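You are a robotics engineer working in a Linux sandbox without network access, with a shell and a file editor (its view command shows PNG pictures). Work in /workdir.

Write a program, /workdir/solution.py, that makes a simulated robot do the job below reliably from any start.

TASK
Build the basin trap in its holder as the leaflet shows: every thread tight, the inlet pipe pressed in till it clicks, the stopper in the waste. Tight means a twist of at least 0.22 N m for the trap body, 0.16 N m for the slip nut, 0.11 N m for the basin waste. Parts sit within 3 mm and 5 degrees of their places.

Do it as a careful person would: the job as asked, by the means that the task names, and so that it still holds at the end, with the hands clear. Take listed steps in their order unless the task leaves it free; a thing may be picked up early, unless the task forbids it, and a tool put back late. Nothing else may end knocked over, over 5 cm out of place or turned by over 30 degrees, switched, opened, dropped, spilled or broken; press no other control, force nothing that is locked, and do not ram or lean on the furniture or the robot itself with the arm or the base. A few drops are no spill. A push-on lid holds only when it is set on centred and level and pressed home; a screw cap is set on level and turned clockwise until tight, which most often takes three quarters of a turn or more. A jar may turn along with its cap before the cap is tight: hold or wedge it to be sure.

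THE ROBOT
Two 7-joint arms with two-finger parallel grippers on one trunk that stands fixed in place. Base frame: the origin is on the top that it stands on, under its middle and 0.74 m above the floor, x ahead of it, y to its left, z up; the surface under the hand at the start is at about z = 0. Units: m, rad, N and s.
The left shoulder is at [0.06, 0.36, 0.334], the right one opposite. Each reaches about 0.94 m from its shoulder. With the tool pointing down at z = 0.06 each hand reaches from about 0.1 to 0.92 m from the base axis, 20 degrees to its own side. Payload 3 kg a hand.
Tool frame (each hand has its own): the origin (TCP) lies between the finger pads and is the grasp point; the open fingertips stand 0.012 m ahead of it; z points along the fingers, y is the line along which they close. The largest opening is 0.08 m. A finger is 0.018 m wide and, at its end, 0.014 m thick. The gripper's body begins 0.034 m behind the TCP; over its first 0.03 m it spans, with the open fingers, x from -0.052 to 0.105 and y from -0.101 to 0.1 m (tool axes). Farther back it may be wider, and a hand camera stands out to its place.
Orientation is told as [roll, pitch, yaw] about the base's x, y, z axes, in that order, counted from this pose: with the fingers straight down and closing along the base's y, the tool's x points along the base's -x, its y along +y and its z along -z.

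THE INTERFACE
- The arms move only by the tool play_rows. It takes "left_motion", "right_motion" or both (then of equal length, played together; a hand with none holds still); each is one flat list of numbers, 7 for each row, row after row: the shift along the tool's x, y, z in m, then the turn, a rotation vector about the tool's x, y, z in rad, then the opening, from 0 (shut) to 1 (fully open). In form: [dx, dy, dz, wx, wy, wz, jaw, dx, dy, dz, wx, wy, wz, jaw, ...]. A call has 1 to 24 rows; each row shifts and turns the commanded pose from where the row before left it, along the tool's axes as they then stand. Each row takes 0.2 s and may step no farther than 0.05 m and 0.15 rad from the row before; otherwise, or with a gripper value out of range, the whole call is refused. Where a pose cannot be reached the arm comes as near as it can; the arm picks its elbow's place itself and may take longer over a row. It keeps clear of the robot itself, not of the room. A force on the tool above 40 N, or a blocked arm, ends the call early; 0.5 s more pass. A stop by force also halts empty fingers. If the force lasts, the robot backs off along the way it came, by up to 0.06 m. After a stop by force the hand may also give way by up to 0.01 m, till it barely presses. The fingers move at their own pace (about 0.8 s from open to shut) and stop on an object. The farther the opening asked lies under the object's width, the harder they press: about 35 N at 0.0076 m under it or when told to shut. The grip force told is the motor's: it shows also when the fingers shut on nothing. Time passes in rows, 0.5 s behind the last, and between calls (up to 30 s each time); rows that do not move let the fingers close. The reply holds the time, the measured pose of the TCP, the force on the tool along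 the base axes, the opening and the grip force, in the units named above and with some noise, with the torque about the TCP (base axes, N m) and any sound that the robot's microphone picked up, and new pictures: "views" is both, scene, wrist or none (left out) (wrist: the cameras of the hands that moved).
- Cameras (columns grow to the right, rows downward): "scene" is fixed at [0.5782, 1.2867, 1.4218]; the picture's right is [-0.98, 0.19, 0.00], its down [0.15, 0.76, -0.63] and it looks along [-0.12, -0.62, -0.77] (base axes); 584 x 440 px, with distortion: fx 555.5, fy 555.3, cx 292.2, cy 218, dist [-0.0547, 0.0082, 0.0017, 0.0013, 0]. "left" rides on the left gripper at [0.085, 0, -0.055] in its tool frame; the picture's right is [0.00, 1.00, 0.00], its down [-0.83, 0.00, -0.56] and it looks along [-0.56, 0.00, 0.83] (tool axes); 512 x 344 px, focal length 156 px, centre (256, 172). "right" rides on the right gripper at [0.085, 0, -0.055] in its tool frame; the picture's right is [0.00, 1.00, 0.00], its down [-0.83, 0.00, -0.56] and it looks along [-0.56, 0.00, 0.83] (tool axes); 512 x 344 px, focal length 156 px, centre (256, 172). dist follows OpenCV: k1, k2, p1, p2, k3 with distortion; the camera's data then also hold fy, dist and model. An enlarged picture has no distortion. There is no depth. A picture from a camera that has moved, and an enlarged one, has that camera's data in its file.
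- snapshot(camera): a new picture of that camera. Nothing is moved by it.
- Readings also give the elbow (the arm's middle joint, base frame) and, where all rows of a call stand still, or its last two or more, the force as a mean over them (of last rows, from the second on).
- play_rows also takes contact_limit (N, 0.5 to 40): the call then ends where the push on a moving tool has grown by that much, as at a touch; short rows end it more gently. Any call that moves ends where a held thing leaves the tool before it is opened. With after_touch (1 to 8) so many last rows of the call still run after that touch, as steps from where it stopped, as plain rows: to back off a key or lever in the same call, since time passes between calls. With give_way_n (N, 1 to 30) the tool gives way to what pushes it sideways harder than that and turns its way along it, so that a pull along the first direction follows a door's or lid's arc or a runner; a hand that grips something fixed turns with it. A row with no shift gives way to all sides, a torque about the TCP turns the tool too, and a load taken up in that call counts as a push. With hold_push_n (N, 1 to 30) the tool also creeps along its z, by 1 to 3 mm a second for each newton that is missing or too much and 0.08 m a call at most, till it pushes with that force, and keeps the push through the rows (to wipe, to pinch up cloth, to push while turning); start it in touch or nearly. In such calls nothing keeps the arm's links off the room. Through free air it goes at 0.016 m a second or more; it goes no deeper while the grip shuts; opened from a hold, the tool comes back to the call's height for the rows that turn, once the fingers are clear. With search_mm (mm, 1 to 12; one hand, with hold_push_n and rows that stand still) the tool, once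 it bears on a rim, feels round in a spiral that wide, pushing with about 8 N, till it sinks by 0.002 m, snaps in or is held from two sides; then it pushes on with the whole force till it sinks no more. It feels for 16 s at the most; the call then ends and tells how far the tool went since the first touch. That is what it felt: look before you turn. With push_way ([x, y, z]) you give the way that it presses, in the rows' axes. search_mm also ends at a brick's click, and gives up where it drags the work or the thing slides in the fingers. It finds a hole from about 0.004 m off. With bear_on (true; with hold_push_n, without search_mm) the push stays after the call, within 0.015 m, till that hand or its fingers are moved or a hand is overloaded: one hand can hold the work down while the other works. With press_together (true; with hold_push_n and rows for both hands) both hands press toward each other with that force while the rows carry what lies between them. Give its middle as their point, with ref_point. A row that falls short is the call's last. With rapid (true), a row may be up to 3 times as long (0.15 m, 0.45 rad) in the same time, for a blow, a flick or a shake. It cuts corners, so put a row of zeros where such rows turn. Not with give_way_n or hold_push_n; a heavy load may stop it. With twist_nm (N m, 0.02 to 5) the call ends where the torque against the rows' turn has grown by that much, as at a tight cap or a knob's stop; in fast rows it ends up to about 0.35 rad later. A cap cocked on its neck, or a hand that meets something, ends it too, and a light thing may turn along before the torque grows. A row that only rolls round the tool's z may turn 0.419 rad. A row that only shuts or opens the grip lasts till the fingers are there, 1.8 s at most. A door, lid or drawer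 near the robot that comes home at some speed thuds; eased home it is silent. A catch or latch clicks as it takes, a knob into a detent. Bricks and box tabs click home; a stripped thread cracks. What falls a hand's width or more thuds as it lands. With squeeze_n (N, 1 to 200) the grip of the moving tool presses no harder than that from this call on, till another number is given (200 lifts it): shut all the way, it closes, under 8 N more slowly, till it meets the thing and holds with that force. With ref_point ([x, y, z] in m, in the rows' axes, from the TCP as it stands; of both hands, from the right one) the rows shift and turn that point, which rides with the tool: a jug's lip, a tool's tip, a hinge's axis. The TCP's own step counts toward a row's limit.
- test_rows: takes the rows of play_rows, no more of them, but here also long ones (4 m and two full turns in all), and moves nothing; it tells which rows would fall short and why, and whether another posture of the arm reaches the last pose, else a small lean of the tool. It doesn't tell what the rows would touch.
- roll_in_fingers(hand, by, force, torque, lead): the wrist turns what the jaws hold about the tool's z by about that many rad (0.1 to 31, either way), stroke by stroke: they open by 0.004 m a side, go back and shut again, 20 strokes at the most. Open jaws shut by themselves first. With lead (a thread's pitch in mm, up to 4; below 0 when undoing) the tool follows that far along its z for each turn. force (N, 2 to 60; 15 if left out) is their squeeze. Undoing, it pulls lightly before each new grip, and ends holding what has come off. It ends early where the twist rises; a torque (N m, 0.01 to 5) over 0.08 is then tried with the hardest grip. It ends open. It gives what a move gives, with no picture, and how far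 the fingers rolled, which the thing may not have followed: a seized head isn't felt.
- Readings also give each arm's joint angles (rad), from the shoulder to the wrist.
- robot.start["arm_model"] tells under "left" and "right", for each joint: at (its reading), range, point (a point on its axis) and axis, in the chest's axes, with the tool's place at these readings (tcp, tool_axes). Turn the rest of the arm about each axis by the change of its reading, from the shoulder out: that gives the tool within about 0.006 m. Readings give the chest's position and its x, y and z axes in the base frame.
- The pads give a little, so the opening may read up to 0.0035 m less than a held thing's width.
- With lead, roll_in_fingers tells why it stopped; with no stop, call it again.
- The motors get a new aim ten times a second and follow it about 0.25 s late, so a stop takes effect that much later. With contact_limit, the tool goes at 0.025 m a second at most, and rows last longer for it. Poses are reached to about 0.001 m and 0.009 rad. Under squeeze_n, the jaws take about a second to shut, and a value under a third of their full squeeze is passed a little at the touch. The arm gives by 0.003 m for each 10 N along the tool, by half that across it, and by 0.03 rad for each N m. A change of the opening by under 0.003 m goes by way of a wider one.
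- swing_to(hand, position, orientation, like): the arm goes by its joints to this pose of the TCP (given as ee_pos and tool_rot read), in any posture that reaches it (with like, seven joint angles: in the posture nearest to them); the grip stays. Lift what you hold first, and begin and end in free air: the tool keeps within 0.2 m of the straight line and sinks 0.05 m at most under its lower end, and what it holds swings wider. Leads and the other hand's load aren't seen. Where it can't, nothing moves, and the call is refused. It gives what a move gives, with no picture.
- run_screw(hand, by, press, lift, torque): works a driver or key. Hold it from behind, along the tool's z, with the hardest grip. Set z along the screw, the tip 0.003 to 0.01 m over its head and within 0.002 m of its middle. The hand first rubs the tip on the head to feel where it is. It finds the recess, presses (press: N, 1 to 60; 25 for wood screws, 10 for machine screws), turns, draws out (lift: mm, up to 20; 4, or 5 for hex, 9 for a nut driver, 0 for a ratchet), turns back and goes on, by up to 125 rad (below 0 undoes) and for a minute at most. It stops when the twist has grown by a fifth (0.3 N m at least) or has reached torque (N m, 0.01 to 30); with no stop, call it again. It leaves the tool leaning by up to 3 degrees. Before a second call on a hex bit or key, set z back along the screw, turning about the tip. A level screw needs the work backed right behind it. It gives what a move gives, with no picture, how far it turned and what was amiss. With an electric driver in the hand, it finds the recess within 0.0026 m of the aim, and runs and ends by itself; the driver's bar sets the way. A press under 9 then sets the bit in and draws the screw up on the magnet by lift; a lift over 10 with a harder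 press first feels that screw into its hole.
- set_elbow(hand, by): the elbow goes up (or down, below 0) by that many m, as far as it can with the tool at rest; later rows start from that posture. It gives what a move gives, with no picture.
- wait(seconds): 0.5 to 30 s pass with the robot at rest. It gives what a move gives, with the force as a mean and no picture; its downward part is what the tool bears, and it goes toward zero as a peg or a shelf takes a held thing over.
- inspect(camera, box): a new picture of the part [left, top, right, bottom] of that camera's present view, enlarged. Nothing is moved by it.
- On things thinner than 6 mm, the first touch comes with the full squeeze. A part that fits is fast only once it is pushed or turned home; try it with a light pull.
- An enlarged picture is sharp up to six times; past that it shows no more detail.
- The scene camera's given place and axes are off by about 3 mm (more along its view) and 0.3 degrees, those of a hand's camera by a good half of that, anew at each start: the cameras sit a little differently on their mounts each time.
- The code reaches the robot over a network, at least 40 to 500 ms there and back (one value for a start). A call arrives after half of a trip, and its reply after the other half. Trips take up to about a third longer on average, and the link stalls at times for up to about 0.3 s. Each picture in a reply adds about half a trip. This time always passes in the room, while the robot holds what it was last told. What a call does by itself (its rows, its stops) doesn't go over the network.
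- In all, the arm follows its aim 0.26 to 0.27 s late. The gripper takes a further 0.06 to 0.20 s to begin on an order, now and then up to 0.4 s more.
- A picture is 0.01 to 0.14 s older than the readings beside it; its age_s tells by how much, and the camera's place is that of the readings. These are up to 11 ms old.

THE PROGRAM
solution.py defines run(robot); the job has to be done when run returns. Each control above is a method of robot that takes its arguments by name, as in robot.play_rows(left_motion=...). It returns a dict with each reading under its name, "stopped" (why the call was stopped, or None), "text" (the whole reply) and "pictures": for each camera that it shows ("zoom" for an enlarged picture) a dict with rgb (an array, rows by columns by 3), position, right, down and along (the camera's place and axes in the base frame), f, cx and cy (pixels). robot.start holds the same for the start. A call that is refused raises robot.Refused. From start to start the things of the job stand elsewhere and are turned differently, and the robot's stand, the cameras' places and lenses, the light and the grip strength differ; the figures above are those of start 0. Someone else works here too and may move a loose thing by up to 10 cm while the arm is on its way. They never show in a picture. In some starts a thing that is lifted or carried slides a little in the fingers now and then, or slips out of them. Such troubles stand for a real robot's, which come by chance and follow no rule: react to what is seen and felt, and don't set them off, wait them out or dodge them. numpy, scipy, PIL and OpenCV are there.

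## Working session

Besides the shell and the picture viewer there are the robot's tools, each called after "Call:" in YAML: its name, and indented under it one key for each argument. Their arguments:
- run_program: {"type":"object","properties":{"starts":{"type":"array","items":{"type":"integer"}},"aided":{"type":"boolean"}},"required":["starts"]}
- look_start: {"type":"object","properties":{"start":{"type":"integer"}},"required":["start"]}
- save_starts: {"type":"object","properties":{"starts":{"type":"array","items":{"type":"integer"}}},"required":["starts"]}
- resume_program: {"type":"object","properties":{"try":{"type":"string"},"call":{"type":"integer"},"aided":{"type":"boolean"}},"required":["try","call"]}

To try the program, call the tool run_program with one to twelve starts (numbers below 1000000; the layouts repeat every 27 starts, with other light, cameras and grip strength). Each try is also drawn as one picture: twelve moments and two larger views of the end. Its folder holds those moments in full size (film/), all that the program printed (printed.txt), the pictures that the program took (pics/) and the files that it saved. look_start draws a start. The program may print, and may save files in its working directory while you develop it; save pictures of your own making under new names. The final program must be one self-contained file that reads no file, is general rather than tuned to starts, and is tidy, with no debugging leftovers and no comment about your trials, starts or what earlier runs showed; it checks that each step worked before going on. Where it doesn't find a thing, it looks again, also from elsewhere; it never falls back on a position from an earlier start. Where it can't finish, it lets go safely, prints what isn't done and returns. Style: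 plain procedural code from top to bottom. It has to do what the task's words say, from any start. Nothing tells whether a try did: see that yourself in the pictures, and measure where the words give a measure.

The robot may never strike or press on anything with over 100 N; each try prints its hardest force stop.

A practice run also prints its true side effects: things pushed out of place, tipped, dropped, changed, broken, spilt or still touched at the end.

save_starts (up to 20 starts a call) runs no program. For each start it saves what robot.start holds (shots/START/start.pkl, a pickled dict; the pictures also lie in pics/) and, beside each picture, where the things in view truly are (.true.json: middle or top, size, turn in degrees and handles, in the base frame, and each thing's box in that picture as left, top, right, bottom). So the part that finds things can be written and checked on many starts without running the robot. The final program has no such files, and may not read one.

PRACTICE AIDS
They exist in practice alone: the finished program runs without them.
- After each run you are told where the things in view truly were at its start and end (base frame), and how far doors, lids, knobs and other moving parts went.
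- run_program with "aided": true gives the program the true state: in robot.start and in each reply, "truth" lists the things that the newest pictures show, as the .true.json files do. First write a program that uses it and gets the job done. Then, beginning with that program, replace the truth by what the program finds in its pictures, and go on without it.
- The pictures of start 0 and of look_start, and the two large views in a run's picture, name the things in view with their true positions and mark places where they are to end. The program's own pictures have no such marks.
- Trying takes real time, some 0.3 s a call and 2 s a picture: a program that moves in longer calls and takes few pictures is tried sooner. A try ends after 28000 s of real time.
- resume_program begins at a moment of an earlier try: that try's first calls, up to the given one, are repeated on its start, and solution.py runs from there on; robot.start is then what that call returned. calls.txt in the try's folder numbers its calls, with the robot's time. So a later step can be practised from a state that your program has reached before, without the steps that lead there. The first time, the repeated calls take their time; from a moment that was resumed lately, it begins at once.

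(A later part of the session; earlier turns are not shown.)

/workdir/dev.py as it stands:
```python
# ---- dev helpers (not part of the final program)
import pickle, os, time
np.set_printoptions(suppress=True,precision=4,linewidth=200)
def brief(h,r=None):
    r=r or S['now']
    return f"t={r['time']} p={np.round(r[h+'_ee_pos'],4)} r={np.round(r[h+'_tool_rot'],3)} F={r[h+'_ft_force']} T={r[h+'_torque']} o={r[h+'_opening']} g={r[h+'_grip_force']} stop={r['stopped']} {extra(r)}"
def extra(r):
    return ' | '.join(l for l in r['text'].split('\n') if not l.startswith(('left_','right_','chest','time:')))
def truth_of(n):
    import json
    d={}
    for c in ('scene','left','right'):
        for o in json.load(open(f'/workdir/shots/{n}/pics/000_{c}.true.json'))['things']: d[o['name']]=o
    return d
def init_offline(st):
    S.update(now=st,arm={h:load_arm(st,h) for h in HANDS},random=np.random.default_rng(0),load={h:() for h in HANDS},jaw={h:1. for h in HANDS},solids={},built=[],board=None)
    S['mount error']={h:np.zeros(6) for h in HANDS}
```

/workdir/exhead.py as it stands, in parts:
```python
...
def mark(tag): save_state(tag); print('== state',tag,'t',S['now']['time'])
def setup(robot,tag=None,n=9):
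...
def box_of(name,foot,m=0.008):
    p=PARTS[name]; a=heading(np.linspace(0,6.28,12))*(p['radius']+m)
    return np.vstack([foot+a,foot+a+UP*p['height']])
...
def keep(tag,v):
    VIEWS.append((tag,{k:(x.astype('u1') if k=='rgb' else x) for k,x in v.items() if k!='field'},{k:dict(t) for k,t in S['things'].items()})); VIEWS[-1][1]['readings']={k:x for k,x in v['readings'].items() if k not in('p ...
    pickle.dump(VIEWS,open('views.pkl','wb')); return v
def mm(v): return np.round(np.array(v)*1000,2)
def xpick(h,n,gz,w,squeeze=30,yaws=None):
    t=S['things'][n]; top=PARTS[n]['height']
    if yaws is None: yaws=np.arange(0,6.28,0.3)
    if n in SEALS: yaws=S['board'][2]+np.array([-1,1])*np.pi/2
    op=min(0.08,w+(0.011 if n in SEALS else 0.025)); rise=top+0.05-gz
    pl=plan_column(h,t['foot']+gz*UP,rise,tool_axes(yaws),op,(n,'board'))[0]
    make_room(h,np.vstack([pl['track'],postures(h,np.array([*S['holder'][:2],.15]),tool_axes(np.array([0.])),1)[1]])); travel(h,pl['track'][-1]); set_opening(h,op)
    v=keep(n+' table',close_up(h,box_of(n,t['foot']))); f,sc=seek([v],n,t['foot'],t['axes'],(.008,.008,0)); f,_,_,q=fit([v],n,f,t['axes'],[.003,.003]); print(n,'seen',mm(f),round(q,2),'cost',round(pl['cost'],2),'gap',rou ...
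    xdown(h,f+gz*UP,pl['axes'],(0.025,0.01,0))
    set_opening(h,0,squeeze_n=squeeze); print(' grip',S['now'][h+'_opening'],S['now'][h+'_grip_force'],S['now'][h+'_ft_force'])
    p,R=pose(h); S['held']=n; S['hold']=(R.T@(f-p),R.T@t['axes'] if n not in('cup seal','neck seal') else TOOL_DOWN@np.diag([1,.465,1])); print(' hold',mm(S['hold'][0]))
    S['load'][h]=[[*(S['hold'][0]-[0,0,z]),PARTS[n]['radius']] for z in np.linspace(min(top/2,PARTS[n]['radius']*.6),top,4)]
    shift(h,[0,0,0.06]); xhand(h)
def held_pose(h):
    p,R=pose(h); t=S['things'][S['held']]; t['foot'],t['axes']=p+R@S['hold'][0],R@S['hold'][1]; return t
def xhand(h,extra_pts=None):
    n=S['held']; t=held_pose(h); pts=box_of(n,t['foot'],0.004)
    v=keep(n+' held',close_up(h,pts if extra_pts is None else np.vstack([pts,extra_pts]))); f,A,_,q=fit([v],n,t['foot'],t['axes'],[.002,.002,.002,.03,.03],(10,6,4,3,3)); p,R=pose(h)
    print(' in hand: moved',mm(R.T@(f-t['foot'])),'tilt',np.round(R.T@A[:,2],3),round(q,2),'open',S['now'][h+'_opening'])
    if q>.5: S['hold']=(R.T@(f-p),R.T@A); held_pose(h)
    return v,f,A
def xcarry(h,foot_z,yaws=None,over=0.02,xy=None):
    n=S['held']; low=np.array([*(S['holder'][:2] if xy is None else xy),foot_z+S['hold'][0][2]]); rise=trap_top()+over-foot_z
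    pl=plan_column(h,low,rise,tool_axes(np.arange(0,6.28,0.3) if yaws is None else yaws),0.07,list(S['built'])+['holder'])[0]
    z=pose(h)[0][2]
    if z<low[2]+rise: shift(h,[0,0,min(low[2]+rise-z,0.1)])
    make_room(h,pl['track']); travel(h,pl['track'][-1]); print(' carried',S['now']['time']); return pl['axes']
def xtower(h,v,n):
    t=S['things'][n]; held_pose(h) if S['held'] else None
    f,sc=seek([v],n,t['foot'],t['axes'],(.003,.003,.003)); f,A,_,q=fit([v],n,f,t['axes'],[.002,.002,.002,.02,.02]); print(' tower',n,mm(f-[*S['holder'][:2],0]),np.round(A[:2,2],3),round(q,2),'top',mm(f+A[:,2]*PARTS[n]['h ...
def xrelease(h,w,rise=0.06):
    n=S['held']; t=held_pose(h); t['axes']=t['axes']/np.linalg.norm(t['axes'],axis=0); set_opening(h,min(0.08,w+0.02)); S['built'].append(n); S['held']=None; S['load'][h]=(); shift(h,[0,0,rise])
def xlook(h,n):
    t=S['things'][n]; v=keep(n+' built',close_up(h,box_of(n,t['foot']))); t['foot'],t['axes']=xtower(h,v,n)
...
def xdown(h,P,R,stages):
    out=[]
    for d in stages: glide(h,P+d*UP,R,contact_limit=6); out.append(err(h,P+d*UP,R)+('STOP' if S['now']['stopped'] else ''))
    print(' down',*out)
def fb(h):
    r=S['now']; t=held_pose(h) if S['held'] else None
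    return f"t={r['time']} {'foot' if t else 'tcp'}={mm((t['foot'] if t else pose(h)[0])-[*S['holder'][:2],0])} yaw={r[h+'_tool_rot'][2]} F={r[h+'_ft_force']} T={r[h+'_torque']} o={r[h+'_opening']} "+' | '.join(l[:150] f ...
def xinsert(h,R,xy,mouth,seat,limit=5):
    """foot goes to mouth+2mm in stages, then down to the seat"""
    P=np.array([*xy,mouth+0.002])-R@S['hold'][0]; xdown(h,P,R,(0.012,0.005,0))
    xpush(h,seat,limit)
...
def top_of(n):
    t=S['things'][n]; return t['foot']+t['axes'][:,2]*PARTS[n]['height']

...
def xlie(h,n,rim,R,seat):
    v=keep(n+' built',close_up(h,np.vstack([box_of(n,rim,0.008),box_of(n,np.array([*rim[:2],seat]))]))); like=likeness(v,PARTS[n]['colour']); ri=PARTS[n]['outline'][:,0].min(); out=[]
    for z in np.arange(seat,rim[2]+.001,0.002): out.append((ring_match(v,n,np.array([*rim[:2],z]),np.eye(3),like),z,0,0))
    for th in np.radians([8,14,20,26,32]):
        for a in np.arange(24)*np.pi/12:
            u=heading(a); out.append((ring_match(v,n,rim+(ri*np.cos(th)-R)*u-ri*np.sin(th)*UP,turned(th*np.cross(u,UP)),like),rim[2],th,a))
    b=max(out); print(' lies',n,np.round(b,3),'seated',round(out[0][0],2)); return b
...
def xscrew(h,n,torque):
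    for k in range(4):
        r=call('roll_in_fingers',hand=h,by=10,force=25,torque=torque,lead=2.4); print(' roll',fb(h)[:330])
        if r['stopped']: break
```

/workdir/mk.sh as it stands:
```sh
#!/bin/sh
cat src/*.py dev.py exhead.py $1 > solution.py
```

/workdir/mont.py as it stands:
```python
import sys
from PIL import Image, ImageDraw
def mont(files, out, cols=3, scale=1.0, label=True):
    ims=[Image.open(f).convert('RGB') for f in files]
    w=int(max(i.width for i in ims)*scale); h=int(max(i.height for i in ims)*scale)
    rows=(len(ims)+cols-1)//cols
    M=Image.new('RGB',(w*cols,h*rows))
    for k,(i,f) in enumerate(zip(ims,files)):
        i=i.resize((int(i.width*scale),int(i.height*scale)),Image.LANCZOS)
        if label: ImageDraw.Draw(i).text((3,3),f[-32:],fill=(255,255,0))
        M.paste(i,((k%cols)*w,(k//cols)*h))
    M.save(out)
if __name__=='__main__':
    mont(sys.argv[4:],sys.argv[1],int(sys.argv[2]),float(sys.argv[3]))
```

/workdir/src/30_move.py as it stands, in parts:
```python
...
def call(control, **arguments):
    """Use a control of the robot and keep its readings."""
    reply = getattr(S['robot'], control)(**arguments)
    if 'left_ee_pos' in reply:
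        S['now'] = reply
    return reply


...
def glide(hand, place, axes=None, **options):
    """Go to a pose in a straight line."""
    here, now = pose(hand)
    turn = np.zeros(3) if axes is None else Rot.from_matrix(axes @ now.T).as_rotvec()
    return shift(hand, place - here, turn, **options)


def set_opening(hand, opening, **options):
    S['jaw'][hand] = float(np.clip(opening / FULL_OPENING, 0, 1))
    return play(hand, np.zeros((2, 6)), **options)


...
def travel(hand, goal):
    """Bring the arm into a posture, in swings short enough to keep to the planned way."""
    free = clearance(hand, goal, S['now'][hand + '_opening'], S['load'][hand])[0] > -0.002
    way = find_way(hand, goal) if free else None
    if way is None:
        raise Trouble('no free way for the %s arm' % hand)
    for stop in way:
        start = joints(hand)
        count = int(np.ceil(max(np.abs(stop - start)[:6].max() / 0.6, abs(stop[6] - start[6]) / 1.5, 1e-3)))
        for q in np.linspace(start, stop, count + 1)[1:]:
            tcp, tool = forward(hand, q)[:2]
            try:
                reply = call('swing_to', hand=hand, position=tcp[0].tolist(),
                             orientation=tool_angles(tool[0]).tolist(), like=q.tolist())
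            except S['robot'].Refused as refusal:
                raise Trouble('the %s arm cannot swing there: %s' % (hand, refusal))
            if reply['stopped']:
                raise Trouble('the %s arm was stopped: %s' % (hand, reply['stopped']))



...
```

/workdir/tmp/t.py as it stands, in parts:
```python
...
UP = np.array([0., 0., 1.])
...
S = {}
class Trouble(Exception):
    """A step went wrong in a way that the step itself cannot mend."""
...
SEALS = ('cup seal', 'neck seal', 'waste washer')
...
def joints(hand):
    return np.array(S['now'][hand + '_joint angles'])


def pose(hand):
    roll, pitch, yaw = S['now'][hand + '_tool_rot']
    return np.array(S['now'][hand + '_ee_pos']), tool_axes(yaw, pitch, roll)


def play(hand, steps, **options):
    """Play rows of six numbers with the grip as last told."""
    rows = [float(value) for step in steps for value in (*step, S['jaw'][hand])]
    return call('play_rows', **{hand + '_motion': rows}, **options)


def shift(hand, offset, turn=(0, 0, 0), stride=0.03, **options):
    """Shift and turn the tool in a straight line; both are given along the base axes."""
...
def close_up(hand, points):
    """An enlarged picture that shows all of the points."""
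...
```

```bash
cd /workdir; tail -4 runs/026_start9/calls.txt | cut -c1-150; ls runs/026_start9/pics; python3 mont.py tmp/m.png 3 0.8 $(ls runs/026_start9/pics/*zoom*.png | tail -6)
```

```text
216 353.9 s play_rows
217 355.8 s play_rows
218 357.7 s play_rows
219 357.8 s inspect
234_zoom.json
234_zoom.png
237_zoom.json
237_zoom.png
247_zoom.json
247_zoom.png
251_zoom.json
251_zoom.png
258_zoom.json
258_zoom.png
262_zoom.json
262_zoom.png
268_zoom.json
268_zoom.png
```

View /workdir/tmp/m.png

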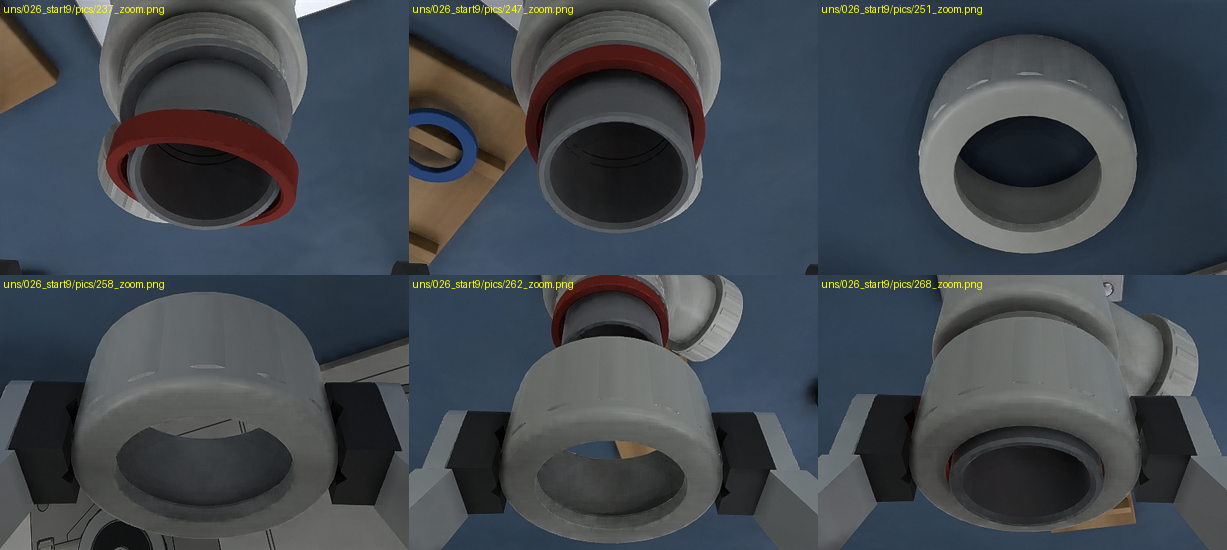

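```bash
cd /workdir; cat > ex5.py <<'EOF'
def run(robot):
    setup(robot,'q'); h='right'; n='slip nut'; z0=pose(h)[0][2]; t=held_pose(h); f0=t['foot'].copy()
    xscrew(h,n,0.23); dz=pose(h)[0][2]-z0; print('dz',mm(dz))
    S['jaw'][h]=0.07/0.08; xrelease(h,0.05,0.05); t['axes']=np.eye(3); xlook(h,n); xlook(h,'dip pipe'); mark('r')
    n='inlet pipe'; xpick(h,n,0.044,0.05,30); mark('s')
    R=xcarry(h,0.134); v,f,A=xhand(h,box_of('dip pipe',S['things']['dip pipe']['foot'])[12:]); t=S['things']['dip pipe']; t['foot'],t['axes']=xtower(h,v,'dip pipe'); c=top_of('dip pipe')
    xinsert(h,R,c[:2],c[2],0.134,4); mark('t'); keep('on',close_up(h,box_of(n,held_pose(h)['foot'],0.01)))
    for F in (10,20,28):
        play(h,np.zeros((10,6)),hold_push_n=F); print(F,fb(h))
    mark('u'); keep('on',close_up(h,box_of(n,held_pose(h)['foot'],0.01)))
EOF
./mk.sh ex5.py
```

```text
(no output)
```

Call:
resume_program:
  try: "026_start9"
  call: 218

```text
start 9: the program ran to its end; ended at 474 s after 30 calls; force stops 0; side effects: bt inlet is still touched; picture: runs/027_start9/film.png
truly, at the start (base frame, m): trap cup middle [0.197, 0.065, 0.026], turned -43.0 degrees; hair catcher middle [0.34, 0.501, 0.026], turned -18.0 degrees; cup seal middle [0.306, 0.32, 0.02], turned -80.0 degrees; dip pipe middle [0.325, -0.125, 0.055], turned -84.0 degrees; neck seal middle [0.319, 0.246, 0.021], turned -80.0 degrees; waste washer middle [0.33, 0.177, 0.02], turned -80.0 degrees; waste stopper middle [0.164, 0.227, 0.014], turned 78.0 degrees; trap body middle [0.481, 0.302, 0.037], turned 80.0 degrees; slip nut middle [0.456, -0.071, 0.012], turned 53.0 degrees; inlet pipe middle [0.453, -0.199, 0.024], turned -72.0 degrees; basin waste middle [0.173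, -0.106, 0.019], turned -32.0 degrees; trap leaflet middle [0.627, -0.031, 0.133], turned -97.0 degrees; seal board middle [0.318, 0.25, 0.009], turned -80.0 degrees
truly, at the end (base frame, m): trap cup middle [0.34, 0.051, 0.036], turned -90.0 degrees; cup seal middle [0.34, 0.051, 0.052], turned -135.0 degrees; dip pipe middle [0.34, 0.053, 0.095], turned -34.0 degrees; neck seal middle [0.341, 0.054, 0.134], turned -29.0 degrees; waste washer middle [0.33, 0.177, 0.02], turned -80.0 degrees; waste stopper middle [0.164, 0.227, 0.014], turned 78.0 degrees; trap body middle [0.33, 0.06, 0.091], turned 143.0 degrees; slip nut middle [0.341, 0.053, 0.13], turned -10.0 degrees; inlet pipe middle [0.341, 0.054, 0.158], turned -21.0 degrees; basin waste middle [0.173, -0.106, 0.019], turned -32.0 degrees; seal board middle [0.318, 0.251, 0.009], turned -80.0 degrees; trap leaflet middle [0.627, -0.031, 0.133], turned -97.0 degrees
 roll t=398.6 foot=[ -0.04  -0.63 118.82] yaw=0.916 F=[-0.7, -0.1, 0.7] T=[-0.02, 0.03, -0.02] o=0.0748 fingers rolled: 10.001 | strokes: 5
 roll t=436.0 foot=[ -0.92   0.35 118.03] yaw=2.494 F=[-0.2, -0.2, -0.7] T=[-0.01, 0.01, 0.0] o=0.0747 fingers rolled: 5.393 | strokes: 5 | stopped: the twist at the wrist rose to the torque asked for
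dz -5.7
 tower slip nut [ -0.54   0.15 118.21] [ 0.013 -0.008] 0.73 top [ -0.24  -0.05 142.2 ]
 tower dip pipe [ 0.76 -0.1  39.36] [-0.008  0.005] 0.79 top [ -0.06   0.46 149.35]
== state r t 438.3
inlet pipe seen [ 454.27 -199.08    0.  ] 0.79 cost 0.0 gap 0.043
 down [-1.47  0.08 -1.1 ][0. 0. 0.] [ 0.63  0.18 -0.3 ][0. 0. 0.] [-0.17  0.08 -0.2 ][0. 0. 0.]
 grip 0.0494 26.6 [0.0, -0.2, 0.4]
 hold [-0.14 -0.13 43.9 ]
 in hand: moved [ 0.53  0.01 -0.8 ] tilt [-0.004  0.    -1.   ] 0.84 open 0.0494
== state s t 452.6
 carried 458.4
 in hand: moved [ 0.86 -1.    0.21] tilt [-0.005 -0.001 -1.   ] 0.87 open 0.0494
 tower dip pipe [ 1.07  0.2  38.95] [-0.008  0.004] 0.86 top [  0.19   0.59 148.95]
 down [ 0.42 -0.42 -0.85][-6. -3.  1.] [ 0.42 -0.52  0.55][ 3. -1.  1.] [-0.98  0.88 -0.05][ 3. -1.  1.]
 sh t=464.0 foot=[ -0.56   2.45 137.49] yaw=1.201 F=[-0.2, -0.8, 0.1] T=[0.0, -0.02, 0.02] o=0.0494 
 in t=465.9 foot=[  0.19   1.87 134.79] yaw=1.201 F=[0.1, -1.1, 4.1] T=[-0.11, -0.03, -0.02] o=0.0494 heard: snap
== state t t 465.9
10 t=468.8 foot=[  0.18   2.48 134.8 ] yaw=1.199 F=[-0.4, -2.0, 9.6] T=[-0.16, -0.09, 0.02] o=0.0494 
20 t=471.4 foot=[  0.78   3.72 134.69] yaw=1.201 F=[-0.9, -3.4, 19.3] T=[-0.1, -0.06, 0.0] o=0.0494 
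28 t=474.1 foot=[  1.24   4.08 133.48] yaw=1.201 F=[-2.1, -3.1, 28.1] T=[-0.05, -0.02, 0.0] o=0.0493 
== state u t 474.1
```

```bash
cd /workdir; tail -3 runs/027_start9/calls.txt | cut -c1-150
python3 - <<'EOF'
s=open('src/30_move.py').read()
s=s.replace("""                raise Trouble('the %s arm was stopped: %s' % (hand, reply['stopped']))

""","""                raise Trouble('the %s arm was stopped: %s' % (hand, reply['stopped']))
    call('wait', seconds=0.5)
""",1)
open('src/30_move.py','w').write(s)
EOF
cat >> exhead.py <<'EOF'
def xhit(h,P,R,tol=0.0004):
    out=[]
    for k in range(8):
        e=P-pose(h)[0]; out.append(str(mm(-e)))
        if np.hypot(*e[:2])<tol and abs(e[2])<0.0008: break
        glide(h,P+UP*0.002,R); glide(h,P,R)
    print(' hit',*out)
EOF
cat > ex5.py <<'EOF'
def run(robot):
    setup(robot,'u'); h='right'; n='inlet pipe'
    play(h,np.zeros((8,6)),hold_push_n=2); print(fb(h)); xrelease(h,0.05,0.04); S['things'][n].update(foot=np.array([*S['holder'][:2],.1346]),axes=np.eye(3)); xlook(h,n); mark('v')
    print([k for k in call('snapshot',camera=h)])
    n='waste washer'; xpick(h,n,0.0125,0.0407,10); mark('w')
    under='inlet pipe'; R=xcarry(h,top_of(under)[2],over=0.03); v,f,A=xhand(h,box_of(under,S['things'][under]['foot'])[12:]); S['things'][under]['foot'],S['things'][under]['axes']=xtower(h,v,under); c=top_of(under)
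    P=c-R@S['hold'][0]; P[2]=c[2]+0.0135; xdown(h,P,R,(0.01,0.004,0)); xhit(h,P,R); print(fb(h)); xhand(h); mark('x')
    set_opening(h,0.046); print(fb(h)); xrelease(h,0.04,0.03); b=xlie(h,n,c,0.021,c[2]-0.013); S['things'][n].update(foot=c-0.013*UP,axes=np.eye(3)); mark('y')
    if b[2]>0 or b[1]>c[2]-0.008: return
    n='basin waste'; xpick(h,n,0.04,0.0586,30); mark('z')
    R=xcarry(h,0.174); v,f,A=xhand(h,box_of(under,S['things'][under]['foot'])[12:]); S['things'][under]['foot'],S['things'][under]['axes']=xtower(h,v,under); c=top_of(under)
    xinsert(h,R,c[:2],c[2],0.178,4); mark('A'); keep('on',close_up(h,box_of(n,held_pose(h)['foot'],0.01)))
EOF
./mk.sh ex5.py
```

```text
246 471.4 s play_rows
247 474.1 s play_rows
248 474.2 s inspect
```

Call:
resume_program:
  try: "027_start9"
  call: 247

```text
start 9: the program crashed; ended at 478 s after 5 calls; force stops 0; side effects: none; picture: runs/028_start9/film.png
truly, at the start (base frame, m): trap cup middle [0.197, 0.065, 0.026], turned -43.0 degrees; hair catcher middle [0.34, 0.501, 0.026], turned -18.0 degrees; cup seal middle [0.306, 0.32, 0.02], turned -80.0 degrees; dip pipe middle [0.325, -0.125, 0.055], turned -84.0 degrees; neck seal middle [0.319, 0.246, 0.021], turned -80.0 degrees; waste washer middle [0.33, 0.177, 0.02], turned -80.0 degrees; waste stopper middle [0.164, 0.227, 0.014], turned 78.0 degrees; trap body middle [0.481, 0.302, 0.037], turned 80.0 degrees; slip nut middle [0.456, -0.071, 0.012], turned 53.0 degrees; inlet pipe middle [0.453, -0.199, 0.024], turned -72.0 degrees; basin waste middle [0.173, -0.106, 0.019], turned -32.0 degrees; trap leaflet middle [0.627, -0.031, 0.133], turned -97.0 degrees; seal board middle [0.318, 0.25, 0.009], turned -80.0 degrees
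truly, at the end (base frame, m): trap cup middle [0.34, 0.05, 0.036], turned -90.0 degrees; dip pipe middle [0.34, 0.051, 0.095], turned -37.0 degrees; waste washer middle [0.33, 0.177, 0.02], turned -80.0 degrees; waste stopper middle [0.164, 0.227, 0.014], turned 78.0 degrees; trap body middle [0.329, 0.059, 0.091], turned 140.0 degrees; slip nut middle [0.34, 0.05, 0.13], turned -11.0 degrees; inlet pipe middle [0.34, 0.051, 0.158], turned -21.0 degrees; basin waste middle [0.173, -0.106, 0.019], turned -32.0 degrees; seal board middle [0.318, 0.251, 0.009], turned -80.0 degrees; trap leaflet middle [0.627, -0.031, 0.133], turned -97.0 degrees
t=474.3 foot=[ -0.27   1.93 133.7 ] yaw=1.199 F=[2.0, -0.6, 0.3] T=[0.01, -0.31, 0.01] o=0.0496 
 tower inlet pipe [ -0.72   0.66 134.42] [ 0.004 -0.   ] 0.85 top [ -0.55   0.66 182.42]
== state v t 476.9
['stopped', 'text', 'taken', 'pictures']
Traceback (most recent call last):
  File "solution.py", line 994, in run
    n='waste washer'; xpick(h,n,0.0125,0.0407,10); mark('w')
                      ~~~~~^^^^^^^^^^^^^^^^^^^^^^
  File "solution.py", line 880, in xpick
    pl=plan_column(h,t['foot']+gz*UP,rise,tool_axes(yaws),op,(n,'board'))[0]
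       ~~~~~~~~~~~~~~~~~~~~~~~~~~~~~~~~~~~~~~~~~~~~~~~~~~~~~~~~~~~~~~~~~~^^^
IndexError: list index out of range
```

```bash
cd /workdir; python3 - <<'EOF'
s=open('exhead.py').read()
s=s.replace("if n in SEALS: yaws=S['board'][2]+np.array([-1,1])*np.pi/2","if n in SEALS: yaws=(S['board'][2]+np.array([-1,1])*np.pi/2+(np.array([[-.9],[-.6],[0],[.6],[.9]]) if n=='waste washer' else 0)).ravel()")
open('exhead.py','w').write(s)
s=open('ex5.py').read()
s=s.replace("setup(robot,'u')","setup(robot,'v')")
l=s.split('\n'); del l[2:4]; open('ex5.py','w').write('\n'.join(l))
EOF
./mk.sh ex5.py; tail -5 runs/028_start9/calls.txt | cut -c1-100
```

```text
248 474.3 s play_rows
249 475.8 s play_rows
250 476.9 s play_rows
251 477.0 s inspect
252 477.8 s snapshot
```

Call:
resume_program:
  try: "028_start9"
  call: 250

```text
start 9: the program ran to its end; ended at 556 s after 56 calls; force stops 0; side effects: bt waste is still touched; picture: runs/029_start9/film.png
truly, at the start (base frame, m): trap cup middle [0.197, 0.065, 0.026], turned -43.0 degrees; hair catcher middle [0.34, 0.501, 0.026], turned -18.0 degrees; cup seal middle [0.306, 0.32, 0.02], turned -80.0 degrees; dip pipe middle [0.325, -0.125, 0.055], turned -84.0 degrees; neck seal middle [0.319, 0.246, 0.021], turned -80.0 degrees; waste washer middle [0.33, 0.177, 0.02], turned -80.0 degrees; waste stopper middle [0.164, 0.227, 0.014], turned 78.0 degrees; trap body middle [0.481, 0.302, 0.037], turned 80.0 degrees; slip nut middle [0.456, -0.071, 0.012], turned 53.0 degrees; inlet pipe middle [0.453, -0.199, 0.024], turned -72.0 degrees; basin waste middle [0.173, -0.106, 0.019], turned -32.0 degrees; trap leaflet middle [0.627, -0.031, 0.133], turned -97.0 degrees; seal board middle [0.318,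 0.25, 0.009], turned -80.0 degrees
truly, at the end (base frame, m): trap cup middle [0.339, 0.05, 0.036], turned -90.0 degrees; dip pipe middle [0.339, 0.051, 0.095], turned -37.0 degrees; waste washer middle [0.34, 0.051, 0.171], turned 108.0 degrees; waste stopper middle [0.164, 0.227, 0.014], turned 78.0 degrees; trap body middle [0.329, 0.059, 0.091], turned 140.0 degrees; slip nut middle [0.34, 0.05, 0.13], turned -11.0 degrees; inlet pipe middle [0.339, 0.051, 0.158], turned -21.0 degrees; basin waste middle [0.34, 0.052, 0.197], turned -101.0 degrees; seal board middle [0.318, 0.251, 0.009], turned -80.0 degrees; trap leaflet middle [0.627, -0.031, 0.133], turned -97.0 degrees
waste washer seen [330.88 176.46  18.  ] 0.87 cost 0.59 gap 0.02
 down [ 0.42 -0.36 -0.4 ][7. 3. 6.] [ 0.42 -0.66  1.  ][-2.  1. -5.] [-0.68  0.34 -1.2 ][-2. -4.  1.]
 grip 0.04 8.3 [-1.0, -0.6, -0.9]
 hold [ 0.12  0.87 11.7 ]
 in hand: moved [-0.52  0.03 -0.37] tilt [ 0.015 -0.002 -1.   ] 0.7 open 0.04
== state w t 493.6
 carried 503.8
 in hand: moved [-0.41 -1.38 -0.6 ] tilt [ 0.015 -0.004 -1.   ] 0.7 open 0.04
 tower inlet pipe [ -1.07   0.46 134.63] [0.011 0.01 ] 0.82 top [ -0.54   0.93 182.63]
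 down [-0.78 -0.62  0.27][-1. -2. -1.] [-0.08  0.38 -0.03][-1.  3.  1.] [0.52 0.48 0.17][ 3.  1. -1.]
 hit [0.52 0.48 0.17] [-0.48  0.28 -0.03] [ 0.32 -0.02  0.17]
t=511.5 foot=[ -0.22   0.87 185.56] yaw=1.204 F=[-0.7, 0.2, 0.5] T=[0.01, 0.0, 0.02] o=0.04 
 in hand: moved [-0.16 -0.26  0.27] tilt [ 0.015 -0.003 -1.   ] 0.8 open 0.04
== state x t 511.5
t=513.2 foot=[  0.09   0.94 185.3 ] yaw=1.204 F=[0.1, -0.3, -0.5] T=[0.01, -0.02, 0.0] o=0.0458 
 lies waste washer [0.962 0.17  0.    0.   ] seated 0.96
== state y t 515.4
basin waste seen [ 173.64 -106.68    0.  ] 0.68 cost 2.6 gap 0.019
 down [0.66 0.28 0.3 ][ 2.  1. -2.] [ 0.16 -0.72 -0.8 ][-5. -0.  3.] [ 0.06  1.28 -0.3 ][ 4. -3.  3.]
 grip 0.0571 27.7 [0.3, -0.2, 0.1]
 hold [-1.23 -0.57 39.69]
 in hand: moved [-0.49  0.86 -0.29] tilt [ 0.011  0.003 -1.   ] 0.74 open 0.0571
== state z t 535.7
 carried 548.9
 in hand: moved [ 0.78  0.23 -0.04] tilt [ 0.01   0.004 -1.   ] 0.83 open 0.0571
 tower inlet pipe [ -0.53   0.57 134.19] [0.007 0.002] 0.73 top [ -0.21   0.66 182.19]
 down [-0.29  0.75  1.15][1. 1. 6.] [ 1.31 -0.25 -0.05][ 1.  1. -5.] [-1.19  1.25 -0.15][-7.  0.  4.]
 sh t=553.5 foot=[ -1.4    1.03 180.84] yaw=-2.379 F=[-0.5, 0.4, -1.8] T=[-0.03, 0.0, 0.0] o=0.0571 
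 in t=555.4 foot=[ -0.57   0.91 178.84] yaw=-2.377 F=[-0.8, 0.4, 2.5] T=[0.04, -0.02, 0.03] o=0.0571 
== state A t 555.4
```

```bash
cd /workdir; tail -2 runs/029_start9/calls.txt | cut -c1-150
cat > ex5.py <<'EOF'
def run(robot):
    setup(robot,'A'); h='right'; n='basin waste'; z0=pose(h)[0][2]; t=held_pose(h)
    xscrew(h,n,0.15); dz=pose(h)[0][2]-z0; print('dz',mm(dz))
    xrelease(h,0.06,0.04); t['axes']=np.eye(3); xlook(h,n); mark('B')
    n='waste stopper'; under='basin waste'; xpick(h,n,0.027,0.014,25); mark('C')
    R=xcarry(h,0.2); v,f,A=xhand(h,box_of(under,S['things'][under]['foot'])[12:]); S['things'][under]['foot'],S['things'][under]['axes']=xtower(h,v,under); c=top_of(under)
    xinsert(h,R,c[:2],c[2],c[2]-0.007,4); mark('D'); keep('on',close_up(h,box_of(n,held_pose(h)['foot'],0.01)))
    play(h,np.zeros((8,6)),hold_push_n=10); print(fb(h)); xrelease(h,0.04,0.04); xlook(h,n); mark('E'); shift(h,[0,0,0.08]); call('inspect',camera='scene',box=[280,170,400,290])
EOF
./mk.sh ex5.py
```

```text
305 555.4 s play_rows
306 555.5 s inspect
```

Call:
resume_program:
  try: "029_start9"
  call: 305

```text
start 9: the program ran to its end; ended at 759 s after 35 calls; force stops 0; side effects: bt waste is still touched; picture: runs/030_start9/film.png
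truly, at the start (base frame, m): trap cup middle [0.197, 0.065, 0.026], turned -43.0 degrees; hair catcher middle [0.34, 0.501, 0.026], turned -18.0 degrees; cup seal middle [0.306, 0.32, 0.02], turned -80.0 degrees; dip pipe middle [0.325, -0.125, 0.055], turned -84.0 degrees; neck seal middle [0.319, 0.246, 0.021], turned -80.0 degrees; waste washer middle [0.33, 0.177, 0.02], turned -80.0 degrees; waste stopper middle [0.164, 0.227, 0.014], turned 78.0 degrees; trap body middle [0.481, 0.302, 0.037], turned 80.0 degrees; slip nut middle [0.456, -0.071, 0.012], turned 53.0 degrees; inlet pipe middle [0.453, -0.199, 0.024], turned -72.0 degrees; basin waste middle [0.173, -0.106, 0.019], turned -32.0 degrees; trap leaflet middle [0.627, -0.031, 0.133], turned -97.0 degrees; seal board middle [0.318, 0.25, 0.009], turned -80.0 degrees
truly, at the end (base frame, m): trap cup middle [0.338, 0.051, 0.149], turned -92.0 degrees; cup seal middle [0.338, 0.051, 0.165], turned -137.0 degrees; dip pipe middle [0.338, 0.05, 0.208], turned 17.0 degrees; waste stopper middle [0.144, 0.131, 0.014], turned 93.0 degrees; trap body middle [0.328, 0.06, 0.204], turned 138.0 degrees; slip nut middle [0.338, 0.051, 0.243], turned -13.0 degrees; inlet pipe middle [0.338, 0.051, 0.271], turned 33.0 degrees; basin waste middle [0.338, 0.051, 0.305], turned 131.0 degrees; seal board middle [0.318, 0.251, 0.009], turned -80.0 degrees; trap leaflet middle [0.627, -0.031, 0.133], turned -97.0 degrees
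 roll t=587.7 foot=[  1.52   3.09 175.63] yaw=0.18 F=[-0.2, -0.4, 0.0] T=[-0.01, 0.01, 0.01] o=0.0722 fingers rolled: 10.001 | strokes: 4
 roll t=626.5 foot=[  1.08   1.98 174.13] yaw=-0.398 F=[0.4, 1.6, 0.6] T=[0.01, 0.05, 0.03] o=0.0722 fingers rolled: 10.001 | strokes: 4
 roll t=675.2 foot=[ -1.23   3.01 173.54] yaw=2.167 F=[0.1, -0.6, -0.7] T=[-0.03, 0.0, 0.0] o=0.0721 fingers rolled: 10.001 | strokes: 5
 roll t=715.5 foot=[ -3.14   3.38 174.34] yaw=1.587 F=[0.3, -0.1, -0.5] T=[0.02, -0.01, 0.04] o=0.0718 fingers rolled: 10.001 | strokes: 5
dz -4.5
 tower basin waste [ -0.51   1.99 170.83] [ 0.004 -0.007] 0.71 top [ -0.37   1.74 207.83]
== state B t 717.8
waste stopper seen [156.18 234.88   0.  ] 0.01 cost 0.01 gap 0.038
 down [-0.38 -0.68  3.  ][-2.  3. -0.] [ 0.02  0.42 -0.4 ][-2.  3. -0.] [ 0.52 -1.18 -0.1 ][-1.  2. -0.]
 grip 0.0003 21.4 [-0.3, -0.4, -1.0]
 hold [-0.45 -0.62 26.9 ]
 in hand: moved [0.08 0.09 0.14] tilt [ 0.002 -0.002 -1.   ] 0.02 open 0.0003
== state C t 731.9
 carried 740.0
 in hand: moved [0.64 0.18 0.48] tilt [ 0.005 -0.001 -1.   ] 0.14 open 0.0003
 tower basin waste [ -2.32  -0.74 169.52] [ 0.004 -0.01 ] 0.73 top [ -2.17  -1.12 206.52]
 down [-0.45 -0.41 -0.62][-1.  4. -5.] [ 1.15 -0.01  0.68][ 0.  3. -3.] [-0.15  1.09  0.08][ 1. -5.  6.]
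 sh t=744.8 foot=[ -2.07  -0.   202.  ] yaw=-2.377 F=[0.1, -0.6, 0.0] T=[-0.03, -0.01, 0.01] o=0.0003 
 in t=746.6 foot=[ -2.07  -0.3  192.2 ] yaw=-2.377 F=[-0.1, -0.2, 0.5] T=[0.02, 0.03, 0.01] o=0.0003 
== state D t 746.6
t=749.1 foot=[ -1.71   0.11 176.39] yaw=-2.377 F=[0.3, -0.5, 9.1] T=[-0.01, 0.01, 0.03] o=0.0003 
 tower waste stopper [ -2.69  -2.31 179.07] [-0.009  0.   ] 0.51 top [ -2.94  -2.3  207.07]
== state E t 756.5
```

```bash
cd /workdir; sed -n '305,312p' runs/030_start9/calls.txt | cut -c1-150
cat > ex5.py <<'EOF'
def run(robot):
    setup(robot,'A'); h='right'; n='basin waste'; print(joints(h), S['now'][h+'_ee_pos'])
    S['jaw'][h]=0.9; play(h,[[0,0,0,0,0,-0.4]]*int((joints(h)[6]+3.2)/0.4)); print(joints(h))
    glide(h,np.array([.3402,.0507,pose(h)[0][2]]))
    set_opening(h,0,squeeze_n=30); play(h,np.zeros((10,6))); print(fb(h))
    out=[]
    for k in range(8):
        play(h,[[0,0,0,0,0,0.03]]*2); out.append(S['now'][h+'_torque'][2])
    print(out)
    for T in (0.06,0.09,0.12,0.15):
        y=pose(h)[1]; r=play(h,[[0,0,0,0,0,-0.02]]*2); r=play(h,[[0,0,0,0,0,0.04]]*16,twist_nm=T); print(T,round(Rot.from_matrix(y.T@pose(h)[1]).as_rotvec()[2],2),fb(h))
    keep('on',close_up(h,box_of(n,held_pose(h)['foot'],0.01)))
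EOF
./mk.sh ex5.py
```

```text
305 556.7 s play_rows
306 587.7 s roll_in_fingers
307 626.5 s roll_in_fingers
308 675.2 s roll_in_fingers
309 715.5 s roll_in_fingers
310 716.7 s play_rows
311 717.8 s play_rows
312 717.9 s inspect
```

Call:
resume_program:
  try: "030_start9"
  call: 308

```text
start 9: the program ran to its end; ended at 712 s after 21 calls; force stops 0; side effects: bt waste is still touched; picture: runs/031_start9/film.png
truly, at the start (base frame, m): trap cup middle [0.197, 0.065, 0.026], turned -43.0 degrees; hair catcher middle [0.34, 0.501, 0.026], turned -18.0 degrees; cup seal middle [0.306, 0.32, 0.02], turned -80.0 degrees; dip pipe middle [0.325, -0.125, 0.055], turned -84.0 degrees; neck seal middle [0.319, 0.246, 0.021], turned -80.0 degrees; waste washer middle [0.33, 0.177, 0.02], turned -80.0 degrees; waste stopper middle [0.164, 0.227, 0.014], turned 78.0 degrees; trap body middle [0.481, 0.302, 0.037], turned 80.0 degrees; slip nut middle [0.456, -0.071, 0.012], turned 53.0 degrees; inlet pipe middle [0.453, -0.199, 0.024], turned -72.0 degrees; basin waste middle [0.173, -0.106, 0.019], turned -32.0 degrees; trap leaflet middle [0.627, -0.031, 0.133], turned -97.0 degrees; seal board middle [0.318, 0.25, 0.009], turned -80.0 degrees
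truly, at the end (base frame, m): trap cup middle [0.34, 0.05, 0.036], turned -93.0 degrees; dip pipe middle [0.341, 0.051, 0.095], turned 63.0 degrees; waste stopper middle [0.164, 0.227, 0.014], turned 78.0 degrees; trap body middle [0.331, 0.059, 0.091], turned 138.0 degrees; slip nut middle [0.341, 0.051, 0.13], turned -13.0 degrees; inlet pipe middle [0.341, 0.051, 0.159], turned 80.0 degrees; basin waste middle [0.341, 0.052, 0.192], turned 179.0 degrees; seal board middle [0.318, 0.251, 0.009], turned -80.0 degrees; trap leaflet middle [0.627, -0.031, 0.133], turned -97.0 degrees
[ 0.489  0.038  0.49   2.368 -0.059  0.744 -1.145] [0.3415, 0.0537, 0.2116]
[ 0.436  0.04   0.541  2.37  -0.059  0.738 -3.156]
t=681.8 foot=[ -0.2   -0.16 172.15] yaw=-2.117 F=[-0.1, 0.4, -0.4] T=[-0.02, -0.02, 0.01] o=0.0566 
[-0.03, 0.04, 0.01, 0.0, 0.02, 0.01, 0.04, -0.01]
0.06 0.6 t=696.1 foot=[ -1.1    0.29 172.44] yaw=3.086 F=[-0.6, 0.8, 0.2] T=[-0.02, -0.03, 0.02] o=0.0565 
0.09 0.6 t=701.0 foot=[ -0.81   0.45 172.33] yaw=2.487 F=[-1.0, -0.9, -0.2] T=[-0.03, 0.05, -0.01] o=0.0563 
0.12 0.6 t=706.0 foot=[ -1.33   1.14 172.62] yaw=1.886 F=[-0.8, -1.2, -0.2] T=[-0.1, 0.09, 0.03] o=0.0557 
0.15 0.59 t=711.3 foot=[ -0.14   1.87 172.72] yaw=1.291 F=[-2.3, -0.2, -0.1] T=[-0.05, 0.36, 0.01] o=0.0557
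```

```bash
cd /workdir
cat > ex5.py <<'EOF'
def run(robot):
    setup(robot,'A'); h='right'; n='basin waste'
    S['jaw'][h]=0.9; play(h,[[0,0,0,0,0,-0.4]]*int((joints(h)[6]+3.2)/0.4))
    glide(h,np.array([.3402,.0507,pose(h)[0][2]]))
    set_opening(h,0,squeeze_n=50); play(h,np.zeros((10,6))); print(fb(h))
    for F in (10,20,28):
        play(h,np.zeros((6,6)),hold_push_n=F,bear_on=True); out=[]
        for k in range(8):
            play(h,[[0,0,0,0,0,0.04]]*2,hold_push_n=F,bear_on=True); out.append((S['now'][h+'_torque'][2],S['now'][h+'_ft_force'][2]))
        print(F,out,fb(h))
    keep('on',close_up(h,box_of(n,held_pose(h)['foot'],0.01)))
EOF
./mk.sh ex5.py
```

```text
(no output)
```

Call:
resume_program:
  try: "030_start9"
  call: 308

```text
start 9: the program ran to its end; ended at 714 s after 32 calls; force stops 0; side effects: bt waste is still touched; picture: runs/032_start9/film.png
truly, at the start (base frame, m): trap cup middle [0.197, 0.065, 0.026], turned -43.0 degrees; hair catcher middle [0.34, 0.501, 0.026], turned -18.0 degrees; cup seal middle [0.306, 0.32, 0.02], turned -80.0 degrees; dip pipe middle [0.325, -0.125, 0.055], turned -84.0 degrees; neck seal middle [0.319, 0.246, 0.021], turned -80.0 degrees; waste washer middle [0.33, 0.177, 0.02], turned -80.0 degrees; waste stopper middle [0.164, 0.227, 0.014], turned 78.0 degrees; trap body middle [0.481, 0.302, 0.037], turned 80.0 degrees; slip nut middle [0.456, -0.071, 0.012], turned 53.0 degrees; inlet pipe middle [0.453, -0.199, 0.024], turned -72.0 degrees; basin waste middle [0.173, -0.106, 0.019], turned -32.0 degrees; trap leaflet middle [0.627, -0.031, 0.133], turned -97.0 degrees; seal board middle [0.318, 0.25, 0.009], turned -80.0 degrees
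truly, at the end (base frame, m): trap cup middle [0.34, 0.05, 0.036], turned -93.0 degrees; dip pipe middle [0.34, 0.051, 0.095], turned 125.0 degrees; waste stopper middle [0.164, 0.227, 0.014], turned 78.0 degrees; trap body middle [0.331, 0.06, 0.091], turned 138.0 degrees; slip nut middle [0.341, 0.052, 0.13], turned -14.0 degrees; inlet pipe middle [0.341, 0.053, 0.158], turned 142.0 degrees; basin waste middle [0.342, 0.053, 0.192], turned -126.0 degrees; seal board middle [0.318, 0.251, 0.009], turned -80.0 degrees; trap leaflet middle [0.627, -0.031, 0.133], turned -97.0 degrees
t=681.8 foot=[ -0.3   -0.16 172.15] yaw=-2.117 F=[-0.1, 0.5, -0.5] T=[-0.02, -0.02, 0.01] o=0.0566 
10 [(0.06, 10.3), (0.08, 9.0), (0.07, 9.6), (0.07, 11.6), (0.05, 11.3), (0.06, 11.3), (0.01, 13.0), (0.08, 12.2)] t=692.2 foot=[ -0.05   0.72 170.94] yaw=-2.752 F=[-0.8, -2.4, 12.2] T=[-0.15, 0.02, 0.08] o=0.0559 
20 [(0.19, 20.8), (0.19, 21.0), (0.15, 20.1), (0.15, 19.9), (0.16, 20.6), (0.14, 20.9), (0.13, 20.4), (0.16, 19.0)] t=702.9 foot=[ -0.22   0.5  170.43] yaw=2.896 F=[-2.3, -3.5, 19.0] T=[-0.34, 0.18, 0.16] o=0.0559 
28 [(0.17, 21.4), (0.18, 25.4), (0.15, 26.7), (0.19, 27.5), (0.1, 26.9), (0.17, 30.7), (0.24, 29.2), (0.18, 27.8)] t=713.4 foot=[  1.48   4.35 164.03] yaw=2.256 F=[-0.8, -2.6, 27.8] T=[0.16, -0.14, 0.18] o=0.056
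```

```bash
cd /workdir
cat tmp/f1.py; ls runs/002*/pics runs/003*/pics | head -40; python3 - <<'EOF'
import json,numpy as np
for n in range(20):
    d={}
    for c in ('scene','left','right'):
        for o in json.load(open(f'/workdir/shots/{n}/pics/000_{c}.true.json'))['things']: d[o['name']]=o
    if n==0: print(list(d)); print(d['trap body'])
    P=np.array([v['centre'][:2] for k,v in d.items() if k not in('trap leaflet','seal board','cup seal','neck seal','waste washer')])
    D=np.linalg.norm(P[:,None]-P,axis=-1)+np.eye(len(P))
    print(n,len(d),'x',P[:,0].min(),P[:,0].max(),'y',P[:,1].min(),P[:,1].max(),'min dist',D.min().round(3))
EOF
```

```text
import glob,sys
from PIL import Image
ims=[]
for s in (0,1,6,12,15,17):
    init_offline(pickle.load(open(f'/workdir/shots/{s}/start.pkl','rb'))); T=truth_of(s)
    o,S['now']=pickle.load(open(glob.glob(f'/workdir/runs/007_start{s}/survey.pkl')[0],'rb'))
    t0=time.time()
    charts=[table_map([view_of(h,p) for hh,k,p in o if hh==h]) for h in HANDS]; t1=time.time()
    S['solids']['leaflet'],sc=find_leaflet(charts); L=T['trap leaflet']; pl=S['solids']['leaflet']; c=np.array(L['centre'])*[1,1,0]
    print(s,'leaflet',round(sc,2),'yaw err',round(np.degrees(wrap(np.arctan2(pl[0,1],pl[0,0])-np.radians(L['yaw']))),1),'dx',round(pl[0,3]-.21-pl[0,:3]@c,3),'dy',round(pl[2,3]-.0965-pl[2,:3]@c,3),end=' '); t2=time.time()
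    for c in charts: mask_solids(c)
    S['holder'],sc=find_slab(charts,'pale',HOLDER_PLATE); S['board'],sb=find_slab(charts,'wood',BOARD); w=find_wall(charts)[0]; t3=time.time()
    print('holder',S['holder'],round(sc,2),'board',round(sb,2),round(np.degrees(wrap(S['board'][2]-np.radians(T['cup seal']['yaw']),np.pi)),1),'wall',round(w[:2]@S['holder'][:2]-w[3],3))
    for n in PARTS:
        cs=outline_candidates(charts,n); t=T.get(n); 
        if t is None: continue
        c=np.array(t['centre'])-(n=='trap body')*0.0135*heading(np.radians(t['yaw']))
        d=[np.linalg.norm(f[:2]-c[:2]) for f,sc in cs]
        if not d or d[0]>0.005 or cs[0][1]<0.6 or (len(cs)>1 and cs[1][1]>cs[0][1]-.2): print('   ',n,' '.join(f'{sc:.2f}@{dd*1000:.0f}' for (f,sc),dd in zip(cs,d)))
    print('   time',np.diff([t0,t1,t2,t3,time.time()]))
    if s in (1,17):
        for c in charts:
            im=np.dstack([c['pale']+c['red']+c['wood']*.6,c['pale']+c['teal']+c['wood']*.3+c['black']*.5,c['pale']+c['table']*.4+c['blue']+c['black']*.5])*(0.3+0.7*c['seen'][...,None])
            ims.append((np.clip(im,0,1)*255).astype('u1')[150:850,80:530])
Image.fromarray(np.hstack(ims)).save('/workdir/tmp/a.png')
runs/002_start0/pics:
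000_left.json
000_left.png
000_right.json
000_right.png
000_scene.json
000_scene.png
001_zoom.json
001_zoom.png
002_zoom.json
002_zoom.png
003_zoom.json
003_zoom.png
004_zoom.json
004_zoom.png
005_zoom.json
005_zoom.png
006_zoom.json
006_zoom.png

runs/003_start6/pics:
000_left.json
000_left.png
000_right.json
000_right.png
000_scene.json
000_scene.png
001_zoom.json
001_zoom.png
002_zoom.json
002_zoom.png
003_zoom.json
003_zoom.png
004_zoom.json
004_zoom.png
005_zoom.json
005_zoom.png
006_zoom.json
006_zoom.png
007_zoom.json
['trap cup', 'hair catcher', 'cup seal', 'dip pipe', 'neck seal', 'waste washer', 'trap body', 'inlet pipe', 'basin waste', 'trap leaflet', 'seal board']
{'name': 'trap body', 'centre': [0.677, 0.303, 0.037], 'size': [0.086, 0.059, 0.074], 'yaw': -110.0, 'tilt': 0, 'foot_top_z': [0.0, 0.074], 'box': [360, 148, 410, 183]}
0 11 x 0.059 0.677 y -0.092 0.419 min dist 0.149
1 13 x 0.077 0.493 y -0.308 0.341 min dist 0.1
2 13 x 0.081 0.69 y -0.152 0.285 min dist 0.109
3 12 x 0.162 0.419 y -0.225 0.379 min dist 0.087
4 13 x 0.184 0.476 y -0.215 0.491 min dist 0.101
5 13 x 0.131 0.597 y -0.207 0.461 min dist 0.105
6 13 x 0.086 0.473 y -0.094 0.561 min dist 0.12
7 13 x 0.077 0.63 y -0.009 0.425 min dist 0.087
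8 13 x 0.167 0.635 y -0.035 0.363 min dist 0.1
9 13 x 0.164 0.481 y -0.199 0.501 min dist 0.128
10 13 x 0.151 0.682 y -0.19 0.514 min dist 0.144
11 12 x 0.143 0.461 y -0.198 0.477 min dist 0.092
12 13 x 0.061 0.599 y -0.123 0.184 min dist 0.096
13 12 x 0.189 0.428 y -0.072 0.525 min dist 0.097
14 12 x 0.174 0.548 y -0.097 0.278 min dist 0.099
15 12 x 0.257 0.516 y -0.123 0.506 min dist 0.098
16 11 x 0.265 0.477 y -0.276 0.201 min dist 0.089
17 13 x 0.054 0.553 y -0.228 0.358 min dist 0.087
18 13 x 0.136 0.69 y -0.165 0.278 min dist 0.09
19 12 x 0.112 0.442 y -0.169 0.342 min dist 0.082
```

```bash
cd /workdir; python3 mont.py tmp/m.png 4 0.55 runs/002_start0/pics/00[1-6]_zoom.png runs/003_start6/pics/00[1-6]_zoom.png; ls runs/003_start6/pics | tail -4
```

```text
008_zoom.json
008_zoom.png
009_zoom.json
009_zoom.png
```

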